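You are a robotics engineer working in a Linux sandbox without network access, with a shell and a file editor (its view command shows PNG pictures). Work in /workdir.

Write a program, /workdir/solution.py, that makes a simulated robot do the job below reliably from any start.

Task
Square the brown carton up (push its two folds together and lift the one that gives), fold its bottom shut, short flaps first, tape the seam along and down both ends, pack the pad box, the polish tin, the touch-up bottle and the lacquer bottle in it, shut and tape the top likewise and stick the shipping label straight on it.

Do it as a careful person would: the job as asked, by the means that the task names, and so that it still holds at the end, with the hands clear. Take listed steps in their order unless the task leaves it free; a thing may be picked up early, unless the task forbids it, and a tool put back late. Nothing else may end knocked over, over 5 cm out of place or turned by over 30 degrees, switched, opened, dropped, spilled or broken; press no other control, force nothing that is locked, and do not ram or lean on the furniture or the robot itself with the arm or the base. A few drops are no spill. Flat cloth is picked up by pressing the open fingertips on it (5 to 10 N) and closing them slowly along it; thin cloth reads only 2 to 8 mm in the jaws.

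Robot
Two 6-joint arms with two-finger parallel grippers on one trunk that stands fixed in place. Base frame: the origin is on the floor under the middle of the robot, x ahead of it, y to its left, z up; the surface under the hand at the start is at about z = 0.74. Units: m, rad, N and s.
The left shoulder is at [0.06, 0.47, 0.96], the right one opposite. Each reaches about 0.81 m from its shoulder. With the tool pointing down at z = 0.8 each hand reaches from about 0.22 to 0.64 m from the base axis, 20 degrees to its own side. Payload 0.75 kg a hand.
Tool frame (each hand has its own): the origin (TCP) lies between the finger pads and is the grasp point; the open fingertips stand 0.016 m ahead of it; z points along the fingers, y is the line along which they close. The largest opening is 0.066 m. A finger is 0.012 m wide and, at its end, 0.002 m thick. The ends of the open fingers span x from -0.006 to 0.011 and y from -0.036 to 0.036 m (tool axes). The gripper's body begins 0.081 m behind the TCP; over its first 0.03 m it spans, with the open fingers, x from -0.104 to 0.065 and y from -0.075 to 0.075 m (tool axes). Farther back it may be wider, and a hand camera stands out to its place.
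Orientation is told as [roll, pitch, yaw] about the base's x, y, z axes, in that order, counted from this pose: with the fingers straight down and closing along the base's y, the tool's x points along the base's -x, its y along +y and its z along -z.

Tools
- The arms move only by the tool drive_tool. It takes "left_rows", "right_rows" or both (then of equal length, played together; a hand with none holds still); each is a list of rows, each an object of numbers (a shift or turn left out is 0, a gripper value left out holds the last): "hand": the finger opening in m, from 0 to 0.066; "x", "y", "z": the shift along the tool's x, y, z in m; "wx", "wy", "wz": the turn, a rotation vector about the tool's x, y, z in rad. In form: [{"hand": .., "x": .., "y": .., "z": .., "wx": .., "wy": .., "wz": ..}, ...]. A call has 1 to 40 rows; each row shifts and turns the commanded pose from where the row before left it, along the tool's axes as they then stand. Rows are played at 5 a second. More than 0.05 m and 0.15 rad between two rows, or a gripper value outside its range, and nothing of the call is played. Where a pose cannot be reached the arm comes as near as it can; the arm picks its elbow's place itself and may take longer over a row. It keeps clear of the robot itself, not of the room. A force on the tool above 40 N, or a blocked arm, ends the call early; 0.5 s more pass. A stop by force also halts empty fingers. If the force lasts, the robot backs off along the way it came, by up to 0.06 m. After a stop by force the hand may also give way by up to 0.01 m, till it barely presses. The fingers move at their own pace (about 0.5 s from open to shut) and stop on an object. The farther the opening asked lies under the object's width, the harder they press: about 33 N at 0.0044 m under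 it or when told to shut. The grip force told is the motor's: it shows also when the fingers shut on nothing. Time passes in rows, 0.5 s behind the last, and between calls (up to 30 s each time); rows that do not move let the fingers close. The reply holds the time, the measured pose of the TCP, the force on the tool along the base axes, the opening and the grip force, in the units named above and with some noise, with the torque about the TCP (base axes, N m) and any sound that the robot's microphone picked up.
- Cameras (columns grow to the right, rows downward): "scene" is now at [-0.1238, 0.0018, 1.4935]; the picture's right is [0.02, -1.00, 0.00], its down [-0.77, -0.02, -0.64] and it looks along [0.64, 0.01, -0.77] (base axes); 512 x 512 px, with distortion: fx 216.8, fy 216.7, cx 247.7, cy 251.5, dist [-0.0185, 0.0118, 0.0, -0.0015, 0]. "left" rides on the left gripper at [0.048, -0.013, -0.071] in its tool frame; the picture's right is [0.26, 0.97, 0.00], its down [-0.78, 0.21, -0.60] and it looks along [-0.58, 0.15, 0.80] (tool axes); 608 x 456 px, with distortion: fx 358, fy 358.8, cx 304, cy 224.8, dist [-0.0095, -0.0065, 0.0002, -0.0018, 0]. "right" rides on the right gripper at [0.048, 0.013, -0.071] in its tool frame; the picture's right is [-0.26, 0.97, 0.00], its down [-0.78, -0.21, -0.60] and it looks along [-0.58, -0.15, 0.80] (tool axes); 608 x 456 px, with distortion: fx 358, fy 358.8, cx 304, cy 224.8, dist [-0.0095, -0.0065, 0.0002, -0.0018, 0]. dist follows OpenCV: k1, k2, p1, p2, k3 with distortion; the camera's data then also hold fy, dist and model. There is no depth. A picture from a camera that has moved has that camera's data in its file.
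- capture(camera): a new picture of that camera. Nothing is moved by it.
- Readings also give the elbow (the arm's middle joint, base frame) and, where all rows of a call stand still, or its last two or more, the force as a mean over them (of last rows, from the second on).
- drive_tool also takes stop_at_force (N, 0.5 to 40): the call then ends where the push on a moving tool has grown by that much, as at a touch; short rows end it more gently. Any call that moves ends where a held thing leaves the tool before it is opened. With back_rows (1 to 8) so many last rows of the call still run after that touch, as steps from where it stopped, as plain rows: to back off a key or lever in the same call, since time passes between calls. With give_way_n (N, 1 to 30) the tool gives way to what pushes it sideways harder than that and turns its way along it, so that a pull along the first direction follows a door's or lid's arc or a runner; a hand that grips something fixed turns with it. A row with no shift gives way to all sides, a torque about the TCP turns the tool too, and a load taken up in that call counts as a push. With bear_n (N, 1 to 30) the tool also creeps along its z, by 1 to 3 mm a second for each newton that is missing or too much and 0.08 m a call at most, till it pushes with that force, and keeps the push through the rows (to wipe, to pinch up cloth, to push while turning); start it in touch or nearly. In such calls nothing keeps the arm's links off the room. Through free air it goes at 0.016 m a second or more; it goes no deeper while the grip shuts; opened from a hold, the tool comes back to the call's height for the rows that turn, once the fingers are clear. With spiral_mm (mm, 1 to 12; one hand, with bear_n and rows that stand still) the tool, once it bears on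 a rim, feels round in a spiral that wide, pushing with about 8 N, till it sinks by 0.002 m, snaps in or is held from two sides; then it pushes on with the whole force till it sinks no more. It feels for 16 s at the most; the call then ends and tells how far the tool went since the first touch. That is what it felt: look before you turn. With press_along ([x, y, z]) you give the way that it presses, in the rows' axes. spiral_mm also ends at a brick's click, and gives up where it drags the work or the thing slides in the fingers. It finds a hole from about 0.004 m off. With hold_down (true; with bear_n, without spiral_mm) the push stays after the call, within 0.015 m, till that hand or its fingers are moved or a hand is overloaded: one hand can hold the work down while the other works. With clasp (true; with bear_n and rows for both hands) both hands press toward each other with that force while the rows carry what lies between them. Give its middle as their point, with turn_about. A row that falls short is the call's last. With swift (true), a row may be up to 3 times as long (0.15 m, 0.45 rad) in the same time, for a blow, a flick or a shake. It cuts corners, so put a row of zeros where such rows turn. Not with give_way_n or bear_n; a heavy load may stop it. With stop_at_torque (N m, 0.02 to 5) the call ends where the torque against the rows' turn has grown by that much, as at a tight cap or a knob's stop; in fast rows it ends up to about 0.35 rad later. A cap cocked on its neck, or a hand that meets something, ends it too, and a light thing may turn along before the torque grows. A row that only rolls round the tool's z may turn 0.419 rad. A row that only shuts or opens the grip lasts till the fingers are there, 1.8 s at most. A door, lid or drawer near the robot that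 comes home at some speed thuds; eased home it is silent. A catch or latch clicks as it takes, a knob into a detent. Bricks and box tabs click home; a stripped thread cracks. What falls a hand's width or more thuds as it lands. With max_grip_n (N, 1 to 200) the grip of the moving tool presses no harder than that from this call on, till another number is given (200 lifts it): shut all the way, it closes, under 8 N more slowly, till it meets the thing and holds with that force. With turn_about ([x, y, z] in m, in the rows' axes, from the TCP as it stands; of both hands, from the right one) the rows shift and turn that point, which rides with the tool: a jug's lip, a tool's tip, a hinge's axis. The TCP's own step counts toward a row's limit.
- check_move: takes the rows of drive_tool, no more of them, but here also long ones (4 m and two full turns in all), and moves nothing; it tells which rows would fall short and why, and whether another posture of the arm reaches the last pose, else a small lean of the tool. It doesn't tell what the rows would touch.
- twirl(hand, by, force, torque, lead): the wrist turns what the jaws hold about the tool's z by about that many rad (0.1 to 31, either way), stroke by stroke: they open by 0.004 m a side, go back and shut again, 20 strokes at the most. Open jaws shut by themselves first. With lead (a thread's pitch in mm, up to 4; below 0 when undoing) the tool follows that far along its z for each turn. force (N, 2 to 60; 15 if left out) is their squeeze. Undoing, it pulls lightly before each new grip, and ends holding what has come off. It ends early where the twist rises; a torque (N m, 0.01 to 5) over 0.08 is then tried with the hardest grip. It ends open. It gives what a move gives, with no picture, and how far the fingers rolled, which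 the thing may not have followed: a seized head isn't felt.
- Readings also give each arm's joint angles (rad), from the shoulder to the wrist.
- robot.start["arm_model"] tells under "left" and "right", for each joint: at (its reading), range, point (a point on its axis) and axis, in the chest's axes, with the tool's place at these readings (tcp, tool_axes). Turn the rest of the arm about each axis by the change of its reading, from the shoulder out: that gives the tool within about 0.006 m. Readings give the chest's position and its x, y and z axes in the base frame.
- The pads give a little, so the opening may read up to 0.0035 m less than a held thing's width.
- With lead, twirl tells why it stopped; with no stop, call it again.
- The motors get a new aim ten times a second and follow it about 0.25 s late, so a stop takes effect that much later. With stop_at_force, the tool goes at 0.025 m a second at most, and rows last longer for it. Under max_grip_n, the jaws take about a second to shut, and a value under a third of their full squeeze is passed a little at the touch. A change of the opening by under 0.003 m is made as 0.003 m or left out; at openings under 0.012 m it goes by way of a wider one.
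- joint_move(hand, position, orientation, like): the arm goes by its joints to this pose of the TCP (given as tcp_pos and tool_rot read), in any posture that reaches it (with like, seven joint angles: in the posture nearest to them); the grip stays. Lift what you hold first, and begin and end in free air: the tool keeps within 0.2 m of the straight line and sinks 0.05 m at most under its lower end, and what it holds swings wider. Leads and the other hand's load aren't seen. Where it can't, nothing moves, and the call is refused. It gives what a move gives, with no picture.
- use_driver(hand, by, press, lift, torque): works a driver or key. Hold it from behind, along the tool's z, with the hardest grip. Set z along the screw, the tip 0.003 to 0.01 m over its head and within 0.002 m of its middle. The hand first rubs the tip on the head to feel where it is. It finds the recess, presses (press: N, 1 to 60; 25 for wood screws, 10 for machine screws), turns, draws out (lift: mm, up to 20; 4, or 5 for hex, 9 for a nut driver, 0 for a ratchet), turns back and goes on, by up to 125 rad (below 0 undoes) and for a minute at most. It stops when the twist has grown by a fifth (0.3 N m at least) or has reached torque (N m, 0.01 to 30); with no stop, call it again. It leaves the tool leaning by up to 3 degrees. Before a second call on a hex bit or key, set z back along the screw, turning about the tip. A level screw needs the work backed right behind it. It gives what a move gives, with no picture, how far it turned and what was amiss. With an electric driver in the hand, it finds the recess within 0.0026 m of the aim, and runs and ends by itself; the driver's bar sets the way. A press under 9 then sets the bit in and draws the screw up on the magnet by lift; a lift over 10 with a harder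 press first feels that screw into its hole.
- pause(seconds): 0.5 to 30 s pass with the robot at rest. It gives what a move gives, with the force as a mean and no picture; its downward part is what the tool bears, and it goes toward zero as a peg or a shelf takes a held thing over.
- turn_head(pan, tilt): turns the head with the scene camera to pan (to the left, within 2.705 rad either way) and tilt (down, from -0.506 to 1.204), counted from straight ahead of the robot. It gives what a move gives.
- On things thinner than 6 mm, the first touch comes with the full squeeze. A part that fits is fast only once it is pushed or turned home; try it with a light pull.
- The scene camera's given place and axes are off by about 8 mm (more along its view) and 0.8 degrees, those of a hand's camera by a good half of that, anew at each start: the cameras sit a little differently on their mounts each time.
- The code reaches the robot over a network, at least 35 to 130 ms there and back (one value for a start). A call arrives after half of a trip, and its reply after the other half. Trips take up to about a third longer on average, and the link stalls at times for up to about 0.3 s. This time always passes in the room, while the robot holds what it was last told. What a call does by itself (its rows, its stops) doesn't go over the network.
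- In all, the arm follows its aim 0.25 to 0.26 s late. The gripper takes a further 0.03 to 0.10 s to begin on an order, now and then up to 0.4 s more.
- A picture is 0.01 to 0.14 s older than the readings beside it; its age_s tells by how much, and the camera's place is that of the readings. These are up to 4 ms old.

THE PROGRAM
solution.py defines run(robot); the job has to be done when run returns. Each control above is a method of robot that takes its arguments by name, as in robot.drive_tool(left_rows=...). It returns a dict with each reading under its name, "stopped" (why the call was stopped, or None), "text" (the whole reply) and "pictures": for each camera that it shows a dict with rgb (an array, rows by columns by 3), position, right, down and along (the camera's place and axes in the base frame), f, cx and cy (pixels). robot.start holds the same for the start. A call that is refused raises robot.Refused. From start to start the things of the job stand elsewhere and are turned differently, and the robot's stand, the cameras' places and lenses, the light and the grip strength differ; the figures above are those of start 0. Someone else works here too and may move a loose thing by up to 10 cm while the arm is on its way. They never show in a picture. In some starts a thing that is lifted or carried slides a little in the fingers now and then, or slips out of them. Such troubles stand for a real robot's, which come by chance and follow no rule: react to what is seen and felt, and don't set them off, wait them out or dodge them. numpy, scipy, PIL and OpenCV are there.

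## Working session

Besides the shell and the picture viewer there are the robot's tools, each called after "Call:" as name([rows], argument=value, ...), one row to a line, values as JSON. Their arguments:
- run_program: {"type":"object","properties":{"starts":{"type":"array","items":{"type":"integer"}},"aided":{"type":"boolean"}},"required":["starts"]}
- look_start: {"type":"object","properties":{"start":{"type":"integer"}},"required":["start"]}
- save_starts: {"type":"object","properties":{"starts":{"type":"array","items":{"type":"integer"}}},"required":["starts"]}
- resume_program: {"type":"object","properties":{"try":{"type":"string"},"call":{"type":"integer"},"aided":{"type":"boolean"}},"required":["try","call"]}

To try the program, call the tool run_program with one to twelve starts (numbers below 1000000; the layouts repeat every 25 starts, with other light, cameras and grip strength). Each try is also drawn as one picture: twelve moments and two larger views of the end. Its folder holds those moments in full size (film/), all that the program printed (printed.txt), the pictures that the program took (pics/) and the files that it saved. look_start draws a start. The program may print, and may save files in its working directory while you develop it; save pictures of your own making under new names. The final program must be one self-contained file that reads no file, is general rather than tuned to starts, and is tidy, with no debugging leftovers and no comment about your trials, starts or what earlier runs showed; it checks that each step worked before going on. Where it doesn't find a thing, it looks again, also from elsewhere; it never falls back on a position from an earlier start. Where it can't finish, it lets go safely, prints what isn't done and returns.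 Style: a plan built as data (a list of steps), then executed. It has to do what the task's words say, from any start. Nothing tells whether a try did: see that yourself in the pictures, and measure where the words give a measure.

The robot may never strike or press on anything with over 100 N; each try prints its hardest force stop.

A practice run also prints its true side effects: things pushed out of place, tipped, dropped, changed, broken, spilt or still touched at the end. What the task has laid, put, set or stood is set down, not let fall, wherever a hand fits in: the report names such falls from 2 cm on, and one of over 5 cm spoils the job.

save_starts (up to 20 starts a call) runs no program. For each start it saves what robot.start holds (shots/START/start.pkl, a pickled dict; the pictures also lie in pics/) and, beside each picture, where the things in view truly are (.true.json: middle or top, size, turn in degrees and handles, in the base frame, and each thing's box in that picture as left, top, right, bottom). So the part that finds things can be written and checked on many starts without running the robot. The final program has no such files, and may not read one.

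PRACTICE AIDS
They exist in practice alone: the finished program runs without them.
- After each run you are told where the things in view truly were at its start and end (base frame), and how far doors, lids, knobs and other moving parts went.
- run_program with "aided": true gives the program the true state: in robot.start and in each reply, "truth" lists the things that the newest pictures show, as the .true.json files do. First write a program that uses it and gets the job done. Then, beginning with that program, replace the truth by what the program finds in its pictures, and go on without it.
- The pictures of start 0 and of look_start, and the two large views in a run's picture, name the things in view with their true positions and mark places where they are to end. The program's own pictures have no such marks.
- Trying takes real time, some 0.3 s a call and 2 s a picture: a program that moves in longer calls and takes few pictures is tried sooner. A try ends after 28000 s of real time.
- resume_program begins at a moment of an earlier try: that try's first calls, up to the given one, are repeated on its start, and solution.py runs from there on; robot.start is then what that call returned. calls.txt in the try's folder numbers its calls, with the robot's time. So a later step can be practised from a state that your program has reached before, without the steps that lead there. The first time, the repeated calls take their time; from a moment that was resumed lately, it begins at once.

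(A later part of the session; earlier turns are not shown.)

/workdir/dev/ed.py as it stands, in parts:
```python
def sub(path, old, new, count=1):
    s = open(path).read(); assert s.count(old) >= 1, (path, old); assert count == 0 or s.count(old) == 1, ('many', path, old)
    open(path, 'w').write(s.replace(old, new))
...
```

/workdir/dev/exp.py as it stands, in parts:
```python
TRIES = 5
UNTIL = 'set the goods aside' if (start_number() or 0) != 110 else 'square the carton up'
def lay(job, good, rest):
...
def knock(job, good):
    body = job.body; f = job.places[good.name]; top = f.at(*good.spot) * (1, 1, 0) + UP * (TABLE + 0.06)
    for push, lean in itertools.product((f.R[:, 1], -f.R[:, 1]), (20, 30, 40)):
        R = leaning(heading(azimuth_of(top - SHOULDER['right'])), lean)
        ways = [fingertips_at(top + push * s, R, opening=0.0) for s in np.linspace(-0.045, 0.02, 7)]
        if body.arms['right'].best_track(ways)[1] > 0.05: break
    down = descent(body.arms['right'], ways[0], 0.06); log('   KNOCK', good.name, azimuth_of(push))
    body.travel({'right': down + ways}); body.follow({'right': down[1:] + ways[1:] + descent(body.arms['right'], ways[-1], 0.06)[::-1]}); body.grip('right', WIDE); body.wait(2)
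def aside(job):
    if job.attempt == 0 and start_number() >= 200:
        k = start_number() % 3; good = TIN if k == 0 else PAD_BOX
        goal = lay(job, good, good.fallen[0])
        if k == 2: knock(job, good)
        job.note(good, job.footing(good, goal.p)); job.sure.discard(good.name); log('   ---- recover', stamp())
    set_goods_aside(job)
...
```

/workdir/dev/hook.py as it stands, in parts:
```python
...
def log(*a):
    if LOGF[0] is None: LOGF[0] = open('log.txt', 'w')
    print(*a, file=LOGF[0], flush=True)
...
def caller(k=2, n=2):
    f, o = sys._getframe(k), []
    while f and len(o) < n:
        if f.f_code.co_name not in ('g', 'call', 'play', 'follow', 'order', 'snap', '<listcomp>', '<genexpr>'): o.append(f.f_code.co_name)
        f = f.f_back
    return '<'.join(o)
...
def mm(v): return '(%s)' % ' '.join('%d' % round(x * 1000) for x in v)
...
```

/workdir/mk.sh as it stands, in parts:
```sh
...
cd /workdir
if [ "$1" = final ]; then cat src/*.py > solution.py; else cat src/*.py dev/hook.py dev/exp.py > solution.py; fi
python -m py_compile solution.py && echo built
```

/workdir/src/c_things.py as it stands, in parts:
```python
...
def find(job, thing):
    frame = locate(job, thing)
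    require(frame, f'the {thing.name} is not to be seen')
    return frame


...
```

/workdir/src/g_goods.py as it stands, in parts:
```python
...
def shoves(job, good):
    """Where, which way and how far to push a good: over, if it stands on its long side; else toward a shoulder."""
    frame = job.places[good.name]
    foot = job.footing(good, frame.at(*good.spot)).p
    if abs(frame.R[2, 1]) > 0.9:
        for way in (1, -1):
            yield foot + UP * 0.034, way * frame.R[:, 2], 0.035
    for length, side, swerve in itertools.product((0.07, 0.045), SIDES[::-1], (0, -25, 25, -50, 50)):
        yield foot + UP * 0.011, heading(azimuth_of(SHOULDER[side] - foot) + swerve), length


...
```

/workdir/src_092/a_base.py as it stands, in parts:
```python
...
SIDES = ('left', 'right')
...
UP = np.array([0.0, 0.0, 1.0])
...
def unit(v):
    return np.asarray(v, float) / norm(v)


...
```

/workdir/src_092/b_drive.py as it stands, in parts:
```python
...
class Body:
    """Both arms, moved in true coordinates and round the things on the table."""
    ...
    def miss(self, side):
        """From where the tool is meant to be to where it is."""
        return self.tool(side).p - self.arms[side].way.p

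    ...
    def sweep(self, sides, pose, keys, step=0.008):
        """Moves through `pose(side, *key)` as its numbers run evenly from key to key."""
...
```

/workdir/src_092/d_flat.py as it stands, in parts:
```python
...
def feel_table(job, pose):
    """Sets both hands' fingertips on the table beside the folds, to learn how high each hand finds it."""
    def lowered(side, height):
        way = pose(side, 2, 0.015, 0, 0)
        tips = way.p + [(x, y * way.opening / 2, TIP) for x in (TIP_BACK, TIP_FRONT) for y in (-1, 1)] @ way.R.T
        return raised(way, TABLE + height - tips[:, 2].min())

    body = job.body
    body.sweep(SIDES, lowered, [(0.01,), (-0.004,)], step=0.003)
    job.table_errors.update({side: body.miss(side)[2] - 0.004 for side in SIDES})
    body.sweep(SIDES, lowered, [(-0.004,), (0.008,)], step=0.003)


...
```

```bash
cd /workdir && cat src/b_drive.py; sed -n '277,283p' runs/093_start110/calls.txt | cut -c1-400
```

```text
# ---------------------------------------------------------------- moving the arms

# Where the tool is to be, how its fingers stand (None: as they are) and what it is to push with.
Way = namedtuple('Way', 'p R opening force', defaults=(None, ZERO))

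# What a hand holds: the balls that fill it out, its mass and middle, the point that it works with, and how far from
# the shoulder the wrist may go with it. On a straighter arm the elbow's friction would read as an overload.
Load = namedtuple('Load', 'balls mass middle point reach', defaults=(0.0, ZERO, ZERO, 0.598))
EMPTY = Load(np.zeros((0, 4)))

FIXTURES = [block(BASE, (0, 2), (-2, 2), (TABLE - 0.1, TABLE)),         # the table
            block(BASE, (-0.4, 0.19), (-0.62, 0.62), (0.79, DECK)),     # the robot's deck
            block(BASE, (-0.1, 0.16), (0.37, 0.57), (DECK, 0.92)),      # the arms' feet
            block(BASE, (-0.1, 0.16), (-0.57, -0.37), (DECK, 0.92)),
            block(BASE, (-0.3, -0.06), (-0.08, 0.08), (DECK, 1.6))]     # the head's post
CLEARANCE = 0.025
STRAIGHT = 0.15                 # rows cannot steer a wrist that is bent by less


def fingertips_at(point, R, corner=TIP_MIDDLE, opening=None, force=ZERO):
    return Way(point - R @ vec(corner, 0, TIP), R, opening, force)


def raised(way, height):
    return way._replace(p=way.p + UP * height)


def rows_between(first, second, step):
    """How many rows the move from one way to another takes."""
    return max(norm(second.p - first.p) / step, norm(turn_between(first.R, second.R)) / min(0.12, 8 * step))


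def ways_through(side, pose, keys):
    return [pose(side, *key) for a, b in zip(keys, keys[1:]) for key in np.linspace(a, b, 13)]


class Arm(Linkage):
    """One arm: where it is meant to be, and the aim that gets its soft, misread joints there."""

    def __init__(self, side, reply):
        super().__init__(side)
        self.load = EMPTY
        self.opening = WIDE
        self.restart(reply)

    def restart(self, reply):
        """Takes the arm as it stands; its aim is no longer known exactly."""
        self.aim = self.read_tool(reply)
        self.q = self.read_joints(reply)
        self.slack = np.zeros(6)        # which way each joint last moved
        self.trim = np.zeros(6)
        self.force = ZERO
        self.rows = math.inf            # how many have been played since the aim was last known

    def read_tool(self, reply):
        R = Rotation.from_euler('xyz', reply[self.side + '_tool_rot']).as_matrix() @ HAND_DOWN
        return Frame(vec(*reply[self.side + '_tcp_pos']), R)

    def read_joints(self, reply):
        rough = np.delete(vec(*reply[self.side + '_joint angles']), 2)
        fine = AS_DRAWN[self.side].joints_near(self.read_tool(reply), rough)
        return fine if fine is not None and np.abs(fine - rough).max() < 0.05 else rough

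    @property
    def way(self):
        return Way(*self.posture(self.q).tool)

    def balls(self, q=None, opening=None):
        on_hand = np.r_[hand_balls(self.opening if opening is None else opening), self.load.balls]
        return arm_balls(self.posture(self.q if q is None else q), on_hand)

    def eased(self, way):
        """The way, tilted a little about the point that it works with where the wrist would be out of reach."""
        point, wrist = way.p + way.R @ self.load.point, way.p - way.R[:, 2] * HAND
        axis = np.cross(wrist - point, unit(self.shoulder - wrist))
        tilt = turn(unit(axis) * np.clip((norm(self.shoulder - wrist) - self.load.reach) / norm(axis), 0, 0.15))
        return way._replace(p=point + tilt @ (way.p - point), R=tilt @ way.R)

    def advance(self, q, force):
        """Goes on to the next joint angles and returns the aim for them."""
        now = self.posture(q)
        weight = weight_torques(now)
        friction = FRICTION + FRICTION_BY_LOAD * np.abs(weight)
        self.slack = np.clip(self.slack + 2 * (q - self.q) / friction, -1, 1)
        self.q, self.force = q, force
        torque = joint_torques(now, now.tool.place(self.load.point), force)
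        torque += joint_torques(now, now.tool.place(self.load.middle), 9.81 * self.load.mass * UP)
        lead = self.slack * friction - SAG * weight + torque / STIFFNESS + self.trim
        self.aim = AS_DRAWN[self.side].posture(q + lead).tool
        return self.aim


class Body:
    """Both arms, moved in true coordinates and round the things on the table."""

    def __init__(self, robot):
        self.robot = robot
        self.reply = robot.start
        self.arms = {side: Arm(side, self.reply) for side in SIDES}
        self.things = {}                # name: the blocks that it takes up
        self.sounds = []
        self.at_rest = True
        self.random = np.random.default_rng(0)

    # readings

    def tool(self, side):
        arm = self.arms[side]
        return arm.posture(arm.read_joints(self.reply)).tool

    def miss(self, side):
        """From where the tool is meant to be to where it is."""
        return self.tool(side).p - self.arms[side].way.p

    def opening(self, side):
        return self.reply[side + '_opening']

    def order(self, control, **arguments):
        """Calls one of the robot's controls; a call that is refused, stopped or falls short is a failure."""
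        try:
            reply = getattr(self.robot, control)(**arguments)
        except self.robot.Refused as refusal:
            trouble = str(refusal)
        else:
            self.reply, self.at_rest = reply, control == 'pause'
            for line in reply['text'].splitlines():
                if line.startswith('heard:'):
                    self.sounds += [sound.strip() for sound in line[6:].split(',')]
            trouble = reply['stopped'] or ('out of reach' in reply['text'] and 'a hand fell short')
        if trouble:
            for arm in self.arms.values():
                arm.restart(self.reply)
            raise Failure(trouble)

    # moves that are given row by row

    def play(self, tracks, **options):
        """Plays, for each side, a list of (joint angles, opening, force)."""
        length = max(len(track) for track in tracks.values())
        rows = {side: [] for side in tracks}
        for i in range(length):
            steps = {}
            for side, track in tracks.items():
                arm, (q, opening, force) = self.arms[side], track[min(i, len(track) - 1)]
                before = arm.aim
                after = arm.advance(q, force)
                steps[side] = before.R, after.p - before.p, turn_between(before.R, after.R), opening
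            parts = 1 + int(max(max(norm(shift) / 0.048, norm(spin) / 0.145) for _, shift, spin, _ in steps.values()))
            for side, (R, shift, spin, opening) in steps.items():
                for part in range(parts):
                    values = np.r_[shift @ R @ turn(spin * part / parts), spin] / parts
                    rows[side].append(dict(zip(('x', 'y', 'z', 'wx', 'wy', 'wz'), values.tolist())))
                    if opening is not None:
                        rows[side][-1]['hand'] = self.arms[side].opening = float(opening)
        for side in rows:
            self.arms[side].rows += len(rows[side])
        for first in range(0, len(rows[side]), 40):
            self.order('drive_tool', **{s + '_rows': r[first:first + 40] for s, r in rows.items()}, **options)

    def follow(self, ways, **options):
        """Plays, for each side, a list of ways, one a row."""
        tracks = {}
        for side, track in ways.items():
            joints = self.arms[side].trace(track, self.arms[side].q)
            require(joints, f'the {side} hand cannot reach')
            tracks[side] = [(q, way.opening, way.force) for q, way in zip(joints, track)]
        self.play(tracks, **options)

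    def sweep(self, sides, pose, keys, step=0.008):
        """Moves through `pose(side, *key)` as its numbers run evenly from key to key."""
        keys = [vec(*key) for key in keys]
        between, joints = [], {side: [self.arms[side].q] for side in sides}
        for first, last in zip(keys, keys[1:]):
            count = 1
            for side in sides:
                ways = [self.arms[side].eased(pose(side, *key)) for key in np.linspace(first, last, 13)]
                joints[side] = self.arms[side].trace(ways, joints[side][-1])
                require(joints[side], f'the {side} hand cannot reach')
                count = max(count, sum(rows_between(a, b, step) for a, b in zip(ways, ways[1:])),
                            norm(ways[-1].force - ways[0].force) / 2.5,
                            12 * np.abs(np.diff(joints[side], axis=0)).max() / 0.2)
            between += list(np.linspace(first, last, math.ceil(count - 0.01) + 1)[1:])
        self.follow({side: [self.arms[side].eased(pose(side, *key)) for key in between] for side in sides})

    def glide(self, goals, step=0.02, **options):
        """Moves each side's tool in a straight line to its way."""
        starts = {side: self.arms[side].way._replace(force=self.arms[side].force) for side in goals}
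        count = max(max(rows_between(starts[s], goals[s], step), norm(goals[s].force - starts[s].force) / 4, 1)
                    for s in goals)
        shares = np.linspace(0, 1, math.ceil(count - 0.01) + 1)[1:]
        self.follow({side: [Way(a.p + (b.p - a.p) * k, a.R @ turn(turn_between(a.R, b.R) * k), b.opening,
                                a.force + (b.force - a.force) * k) for k in shares]
                     for side, a, b in ((s, starts[s], goals[s]) for s in goals)}, **options)

    def shift(self, side, by, step=0.02):
        way = self.arms[side].way
        self.glide({side: way._replace(p=way.p + by)}, step)

    def grip(self, side, opening, **options):
        arm = self.arms[side]
        self.play({side: [(arm.q, opening, arm.force)] * 4}, **options)

    def wait(self, seconds):
        self.order('pause', seconds=seconds)

    def settle(self, *sides):
        """Works off what the joints still lack; for hands in free air."""
        for _ in range(3):
            tracks = {}
            for side in sides:
                arm = self.arms[side]
                lack = arm.q - arm.read_joints(self.reply)
                if norm(self.miss(side)) > 0.0012 or np.abs(lack).max() > 0.012:
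                    slack = np.where(np.abs(lack) > 0.002, np.sign(lack), arm.slack)
                    arm.trim = np.clip(arm.trim + lack * (slack * arm.slack > 0), -0.02, 0.02)
                    arm.slack = slack
                    tracks[side] = [(arm.q, None, arm.force)] * 2
            if not tracks:
                return
            self.play(tracks)

    # moves through free air

    def blocks(self, ignore=()):
        return FIXTURES + [b for name, blocks in self.things.items() if name not in ignore for b in blocks]

    def room(self, side, q, opening=None, ignore=()):
        """The gaps from an arm, set so, to all blocks and to the other arm."""
        balls = self.arms[side].balls(q, opening)
        return np.r_[gaps_to_blocks(balls, self.blocks(ignore)), gap_between(balls, self.arms[OTHER[side]].balls())]

    def route(self, side, goal, opening):
        """Joint angles to pass through on a short, free way to `goal`, with the elbow kept bent."""
        arm, start = self.arms[side], self.arms[side].q
        ends = [(self.room(side, q, opening), arm.posture(q).tool.p) for q in (start, goal)]
        lowest = np.r_[JOINT_LOW[:2], min(start[2], goal[2], 1.0), JOINT_LOW[3:]]

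        def is_free(a, b):
            for q in np.linspace(a, b, 3 + int(np.abs(b - a).max() / 0.04))[1:-1]:
                place = arm.posture(q).tool.p
                needed = np.minimum(*(gaps + 0.15 * norm(place - end) for gaps, end in ends)) - 0.004
                if (self.room(side, q, opening) < np.minimum(needed, CLEARANCE)).any():
                    return False
            return True

        def nearby(q, spread):
            tool = arm.posture(q).tool
            moved = tool.p + UP * self.random.uniform(0, 0.2) - tool.R[:, 2] * self.random.uniform(0, 0.06)
            found = arm.joints_near(Frame(moved + self.random.normal(0, spread, 3), tool.R), q)
            usable = leeway(found) > 0.03 and np.abs(found - q).max() < 1.5
            return np.clip(found if usable else q + self.random.normal(0, 4 * spread, 6), lowest, JOINT_HIGH)

        def detours():
            for spread in np.linspace(0.005, 0.15, 600):
                path = [start, nearby(start, spread), nearby((start + goal) / 2, spread), nearby(goal, spread), goal]
                if all(is_free(a, b) for a, b in zip(path, path[1:])):
                    for i in (2, 1, 1):
                        if i + 1 < len(path) and is_free(path[i - 1], path[i + 1]):
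                            del path[i]
                    yield path

        def length(path):
            places = [arm.posture(q).tool.p for a, b in zip(path, path[1:]) for q in np.linspace(a, b, 5)]
            return sum(map(norm, np.diff(places, axis=0)))

        paths = [[start, goal]] if is_free(start, goal) else list(itertools.islice(detours(), 3))
        require(paths, f'no free way for the {side} arm')
        return min(paths, key=length)[1:]

    def jump(self, side, q):
        """Goes a short way by the joints. The aim is given in absolute terms, so rows count from a known pose again."""
        arm = self.arms[side]
        arm.trim = np.zeros(6)
        aim = arm.advance(q, ZERO)
        orientation = Rotation.from_matrix(aim.R @ HAND_DOWN).as_euler('xyz')
        self.order('joint_move', hand=side, position=aim.p.tolist(), orientation=orientation.tolist(),
                   like=np.insert(q, 2, 0).tolist())
        arm.rows = 0

    def anchor(self, *free_sides):
        """Gives an arm its aim anew where that is lost, or where it is free and its rows' errors may have added up."""
        for side, arm in self.arms.items():
            if arm.rows == math.inf or (arm.rows > 250 and side in free_sides):
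                self.jump(side, np.clip(arm.q, JOINT_LOW + 0.03, JOINT_HIGH - 0.03))

    def track_to(self, side, ways, step):
        arm, way = self.arms[side], ways[0]
        ahead, _ = arm.best_track(ways)
        require(ahead, f'the {side} hand cannot reach')
        path = [arm.q] + self.route(side, ahead[0], max(arm.opening, way.opening or 0))
        track = []
        for a, b in zip(path, path[1:]):
            tools = [arm.posture(q).tool for q in np.linspace(a, b, 11)]
            count = max(10 * max(rows_between(u, v, step) for u, v in zip(tools, tools[1:])),
                        np.abs(b - a).max() / 0.15)
            track += [(q, way.opening, ZERO) for q in np.linspace(a, b, 2 + int(count))[1:]]
        return track

    def straight_rows(self, side, track):
        """For each row of a track, whether the wrist is straight at its start or its end."""
        bends = np.abs([self.arms[side].q[4]] + [q[4] for q, _, _ in track])
        return np.minimum(bends[1:], bends[:-1]) < STRAIGHT

    def go_together(self, tracks):
        """Whether both arms can play their tracks at the same time."""
        gaps = [gap_between(*(self.arms[s].balls(t[min(i, len(t) - 1)][0], WIDE) for s, t in tracks.items()))
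                for i in range(max(map(len, tracks.values())))]
        return (min(gaps) >= min(CLEARANCE, gaps[0] - 0.004, gaps[-1] - 0.004)
                and not any(self.straight_rows(side, track).any() for side, track in tracks.items()))

    def travel(self, goals, step=0.035):
        """Takes each side's tool through free air to the first of its ways, in a posture that suits them all."""
        self.anchor(*goals)
        for side in goals:
            self.arms[side].trim = np.zeros(6)
        if len(goals) == 2:
            tracks = {side: self.track_to(side, ways, step) for side, ways in goals.items()}
            if self.go_together(tracks):
                self.play(tracks)
                return
        for side, ways in goals.items():
            track = self.track_to(side, ways, step)
            for straight, group in itertools.groupby(zip(self.straight_rows(side, track), track), lambda pair: pair[0]):
                rows = [row for _, row in group]
                for q, _, _ in reversed(rows[::-5]) if straight else ():
                    self.jump(side, q)
                self.play({side: rows[-1:] if straight else rows})

    def approach(self, sides, pose, *runs):
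        """Travels to where these runs of keys begin."""
        keys = [key for run in runs for key in run]
        self.travel({side: list(map(self.arms[side].eased, ways_through(side, pose, keys))) for side in sides})

    def rest(self, *sides):
        """Takes hands up and to their own side, out of the other's and the head's way."""
        self.travel({side: [Way(vec(0.3, -0.42 * INWARD[side], 1.06), HAND_DOWN)] for side in sides})


277 497.0 s drive_tool
278 498.0 s drive_tool
279 499.1 s drive_tool
280 501.1 s drive_tool
281 501.9 s joint_move
282 502.8 s joint_move
283 504.2 s drive_tool
```

```bash
cd /workdir && grep -h 'feel_table -0.004' runs/08[4-9]_start*/log.txt runs/09*_start*/log.txt | sed 's/.*miss//' | awk '{print $3, $6}' | tr -d ')' | sort | uniq -c | sort -k3,3n | awk '{printf "%s:%s/%s  ", $1,$2,$3}'; echo; cat runs/092_start108/printed.txt; cat runs/092_start108/calls.txt | sed -n '125,260p' | awk '{printf "%s:%s ", $1, substr($4,1,5)}'; ls runs/092_start108/ runs/092_start108/film
```

```text
1:0/0  1:3/2  3:4/2  1:4/3  2:3/3  4:4/4  5:2/4  8:3/4  2:2/5  2:4/5  11:3/5  2:3/6  5:4/6  1:3/7  1:4/9  
Trying to set the goods aside: a hand fell short.
Trying to set the goods aside: a hand fell short.
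The carton is packed, taped and labelled.
125:captu 126:drive 127:pause 128:captu 129:drive 130:pause 131:captu 132:drive 133:drive 134:drive 135:pause 136:drive 137:drive 138:joint 139:joint 140:drive 141:drive 142:joint 143:joint 144:drive 145:drive 146:joint 147:drive 148:drive 149:drive 150:drive 151:drive 152:drive 153:drive 154:pause 155:captu 156:drive 157:drive 158:drive 159:drive 160:pause 161:drive 162:drive 163:joint 164:drive 165:drive 166:joint 167:joint 168:drive 169:drive 170:joint 171:drive 172:drive 173:drive 174:drive 175:drive 176:drive 177:drive 178:drive 179:drive 180:drive 181:pause 182:captu 183:drive 184:drive 185:drive 186:drive 187:drive 188:drive 189:pause 190:drive 191:drive 192:drive 193:drive 194:drive 195:drive 196:drive 197:drive 198:drive 199:pause 200:captu 201:drive 202:pause 203:captu 204:drive 205:drive 206:drive 207:drive 208:drive 209:drive 210:pause 211:drive 212:drive 213:drive 214:drive 215:drive 216:drive 217:drive 218:drive 219:drive 220:drive 221:pause 222:captu 223:drive 224:pause 225:captu 226:drive 227:drive 228:drive 229:drive 230:drive 231:drive 232:pause 233:drive 234:joint 235:drive 236:drive 237:drive 238:drive 239:drive 240:drive 241:drive 242:drive 243:drive 244:pause 245:captu 246:drive 247:pause 248:captu 249:drive 250:drive 251:drive 252:drive 253:drive 254:pause 255:drive 256:drive 257:joint 258:joint 259:drive 260:drive runs/092_start108/:
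calls.txt
film
film.png
pics
printed.txt
solution.py

runs/092_start108/film:
00_0s.png
01_177s.png
02_432s.png
03_708s.png
04_1010s.png
05_1082s.png
06_1213s.png
07_1346s.png
08_1501s.png
09_1715s.png
10_1761s.png
11_1813s.png
```

```bash
cd /workdir && awk '/## set the goods/{p=1} p' runs/093_start108/log.txt | cut -c1-200 | head -30; grep -h "out of reach" runs/0[89]*_start*/log.txt | cut -c1-260 | tail -20
```

```text
## set the goods aside #128 c40 t=221
   carry pad box right lean 39 (490 -176 740) -> (559 -496 740)
   meas #131 c41 confirm<pick_good pad box pose0 sup 1.00 seen 78 (489 -176 740) y72 err (4 -1 0) y0.4 tilt 0
   meas #153 c42 confirm<carry pad box pose0 sup 1.00 seen 77 (558 -496 740) y-3 err (10 -1 0) y-0.2 tilt 0
   carry touch-up bottle right lean 9 (554 -188 740) -> (541 -608 740)
   meas #158 c43 confirm<pick_good touch-up bottle pose0 sup 0.74 seen 133 (555 -187 740) y0 err (5 0 0) y0.0 tilt 0
   meas #174 c44 confirm<carry touch-up bottle pose0 sup 0.80 seen 134 (540 -606 740) y-45 err (9 -1 0) y0.0 tilt 0
   carry polish tin right lean 29 (626 -92 740) -> (497 -712 740)
   meas #177 c45 confirm<pick_good polish tin pose0 sup 0.96 seen 91 (627 -91 740) y0 err (6 1 0) y0.0 tilt 0
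   meas #196 c46 confirm<carry polish tin pose0 sup 0.96 seen 89 (498 -710 740) y-44 err (11 -2 0) y0.0 tilt 0
   carry lacquer bottle left lean 48 (664 125 740) -> (386 22 752)
   meas #199 c47 confirm<pick_good lacquer bottle pose0 sup 0.85 seen 99 (667 126 740) y0 err (7 -1 0) y0.0 tilt 0
   meas #221 c48 confirm<carry lacquer bottle pose0 sup 0.77 seen 96 (384 26 752) y-60 err (7 -4 0) y0.0 tilt 0
   carry lacquer bottle right lean 9 (384 26 752) -> (432 -805 740)
   meas #227 c49 confirm<pick_good lacquer bottle pose0 sup 0.88 seen 135 (379 29 752) y-60 err (2 -1 0) y0.0 tilt 0
   meas #247 c50 confirm<carry lacquer bottle pose0 sup 0.78 seen 133 (430 -802 740) y-161 err (9 -2 0) y0.0 tilt 0
## end #247 c50 t=423
   > #600 right hand out of reach, approached as far as the arm can: row 30 (row 30: the arm would meet the robot's body; short by 0.004 m and 0.0 rad) | travel<pack
   FAIL #185 c46 the pad box is out of reach @ set_goods_aside>plan_parking
   FAIL #187 c46 the pad box is out of reach @ set_goods_aside>plan_parking
   FAIL #189 c46 the pad box is out of reach @ set_goods_aside>plan_parking
   FAIL #191 c46 the pad box is out of reach @ set_goods_aside>plan_parking
   FAIL #193 c46 the pad box is out of reach @ set_goods_aside>plan_parking
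   FAIL #234 c55 the touch-up bottle is out of reach @ set_goods_aside>plan_parking
   FAIL #236 c55 the touch-up bottle is out of reach @ set_goods_aside>plan_parking
   FAIL #238 c55 the touch-up bottle is out of reach @ set_goods_aside>plan_parking
   FAIL #240 c55 the touch-up bottle is out of reach @ set_goods_aside>plan_parking
   FAIL #602 c165 the pad box is out of reach @ pack
   FAIL #635 c171 the pad box is out of reach @ pack
   FAIL #672 c177 the pad box is out of reach @ pack
   FAIL #705 c183 the pad box is out of reach @ pack
   FAIL #194 c48 the pad box is out of reach @ aside>set_goods_aside>move_toward_parking
   FAIL #196 c48 the pad box is out of reach @ aside>set_goods_aside>move_toward_parking
   FAIL #198 c48 the pad box is out of reach @ aside>set_goods_aside>move_toward_parking
   FAIL #200 c48 the pad box is out of reach @ aside>set_goods_aside>move_toward_parking
   FAIL #202 c48 the pad box is out of reach @ aside>set_goods_aside>move_toward_parking
   > #201 left hand out of reach, approached as far as the arm can: row 5 (row 5: joint 2 at its end (1 is at the shoulder); short by 0.004 m and 0.0 rad) | pick_good<carry
```

```bash
cd /workdir && cat runs/093_start108/calls.txt | sed -n '125,247p' | awk '{printf "%s:%s ", $1, substr($4,1,5)}'; echo; echo; cat runs/092_start108/calls.txt | sed -n '260,400p' | awk '{printf "%s:%s ", $1, substr($4,1,5)}'; echo; sed -n 130,175p runs/092_start108/calls.txt | awk '{printf "%s:%s ", $1, $2}'
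```

```text
125:captu 126:drive 127:pause 128:captu 129:drive 130:pause 131:captu 132:drive 133:drive 134:drive 135:drive 136:drive 137:pause 138:drive 139:drive 140:joint 141:joint 142:joint 143:drive 144:drive 145:drive 146:drive 147:drive 148:drive 149:drive 150:drive 151:drive 152:pause 153:captu 154:joint 155:drive 156:drive 157:pause 158:captu 159:drive 160:drive 161:drive 162:pause 163:drive 164:drive 165:drive 166:drive 167:drive 168:drive 169:drive 170:drive 171:drive 172:drive 173:pause 174:captu 175:drive 176:pause 177:captu 178:drive 179:drive 180:drive 181:drive 182:drive 183:drive 184:pause 185:drive 186:drive 187:drive 188:drive 189:drive 190:drive 191:drive 192:drive 193:drive 194:drive 195:pause 196:captu 197:drive 198:pause 199:captu 200:drive 201:drive 202:drive 203:drive 204:drive 205:drive 206:pause 207:drive 208:drive 209:joint 210:joint 211:drive 212:drive 213:drive 214:drive 215:drive 216:drive 217:drive 218:drive 219:drive 220:pause 221:captu 222:joint 223:drive 224:drive 225:drive 226:pause 227:captu 228:drive 229:drive 230:drive 231:drive 232:drive 233:pause 234:drive 235:joint 236:drive 237:drive 238:drive 239:drive 240:drive 241:drive 242:drive 243:drive 244:drive 245:drive 246:pause 247:captu 

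260:drive 261:drive 262:drive 263:drive 264:drive 265:drive 266:drive 267:drive 268:pause 269:captu 270:joint 271:drive 272:drive 273:drive 274:pause 275:captu 276:drive 277:drive 278:drive 279:drive 280:pause 281:drive 282:drive 283:drive 284:drive 285:drive 286:drive 287:drive 288:drive 289:drive 290:drive 291:drive 292:pause 293:captu 294:drive 295:pause 296:captu 297:captu 298:captu 299:drive 300:drive 301:joint 302:drive 303:pause 304:captu 305:captu 306:captu 307:drive 308:pause 309:captu 310:captu 311:captu 312:drive 313:drive 314:drive 315:drive 316:drive 317:drive 318:drive 319:drive 320:drive 321:drive 322:drive 323:pause 324:drive 325:drive 326:pause 327:captu 328:captu 329:captu 330:drive 331:pause 332:captu 333:captu 334:captu 335:drive 336:drive 337:drive 338:drive 339:drive 340:drive 341:drive 342:drive 343:pause 344:drive 345:drive 346:drive 347:pause 348:drive 349:joint 350:drive 351:pause 352:captu 353:captu 354:captu 355:drive 356:joint 357:drive 358:drive 359:drive 360:joint 361:drive 362:drive 363:pause 364:captu 365:captu 366:captu 367:drive 368:drive 369:pause 370:captu 371:captu 372:captu 373:drive 374:drive 375:joint 376:drive 377:drive 378:drive 379:joint 380:drive 381:drive 382:pause 383:captu 384:captu 385:captu 386:drive 387:pause 388:captu 389:captu 390:captu 391:drive 392:drive 393:pause 394:captu 395:captu 396:captu 397:drive 398:pause 399:captu 400:captu 
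130:224.1 131:224.2 132:225.7 133:227.5 134:230.6 135:231.7 136:233.9 137:238.2 138:239.1 139:240.1 140:240.9 141:241.7 142:242.6 143:243.4 144:244.8 145:246.2 146:247.3 147:248.2 148:251.4 149:252.4 150:254.4 151:255.8 152:258.2 153:259.1 154:260.3 155:260.4 156:261.9 157:262.9 158:264.7 159:267.7 160:268.8 161:271.0 162:277.5 163:279.0 164:279.8 165:280.6 166:281.4 167:282.4 168:283.8 169:285.2 170:286.3 171:287.1 172:291.1 173:292.1 174:293.1 175:294.2 
```

```bash
cd /workdir && python - <<'EOF'
exec(open('dev/ed.py').read())
sub('src/d_flat.py', """    body.sweep(SIDES, lowered, [(0.01,), (-0.004,)], step=0.003)
    job.table_errors.update({side: body.miss(side)[2] - 0.004 for side in SIDES})
    body.sweep(SIDES, lowered, [(-0.004,), (0.008,)], step=0.003)
""", """    for height in np.linspace(0, -0.008, 5):
        if free := [side for side in SIDES if height == 0 or body.miss(side)[2] < 0.0035]:
            body.glide({side: lowered(side, height) for side in free}, step=0.003)
            job.table_errors.update({side: height + body.miss(side)[2] for side in free})
    body.glide({side: lowered(side, 0.008) for side in SIDES}, step=0.003)
""")
sub('src/g_goods.py', "yield foot + UP * 0.034, way * frame.R[:, 2], 0.035", "yield foot + UP * 0.043, unit(way * frame.R[:, 2] + 0.45 * UP), 0.045")
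sub('dev/exp.py', "        if k == 2: knock(job, good)\n", """        for _ in range(4 * (k == 2)):
            knock(job, good); find(job, good)
            if abs(job.places[good.name].R[2, 0]) < .9: break
        goal = job.places[good.name]
""")
sub('dev/exp.py', "TRIES = 5", "TRIES = 1")
sub('dev/exp.py', "!= 110 else", ">= 200 else")
open('dev/exp.py','a').write('''_glide = Body.glide
def glide(self, *a, **k):
    _glide(self, *a, **k)
    if 'feel_table' in caller(2, 1): log('    feel', list(a[0]), *[mm(self.miss(s)) for s in SIDES], JOB[0].table_errors, self.reply['left_ft_force'], self.reply['right_ft_force'])
Body.glide = glide
''')
EOF
sed -i 's/TOPPLED/g.fallen[0]/g; s/BOTTLES/GOODS[2:]/g' dev/stress.py; grep -n "fallen\|GOODS\[" dev/stress.py; ./mk.sh; OMP_NUM_THREADS=1 python dev/sim.py 1 2
```

```text
28:            if topple: f=f.moved(ZERO,rnd.uniform(0,360))*g.fallen[0]
38:        if mode=='top': upset(GOODS[2:][seed//25%2],1)
44:                if i==k and mode!='plain': upset(GOODS[i],mode=='ptop')
built
 1 t=1417 cpu=14 pol:r9 tou:r9 lac:r9 pad:r54 pinch25/0  | 
 2 t=1408 cpu=14 pol:r9 lac:r9 pad:r19 tou:r29 pinch25/0  | 
```

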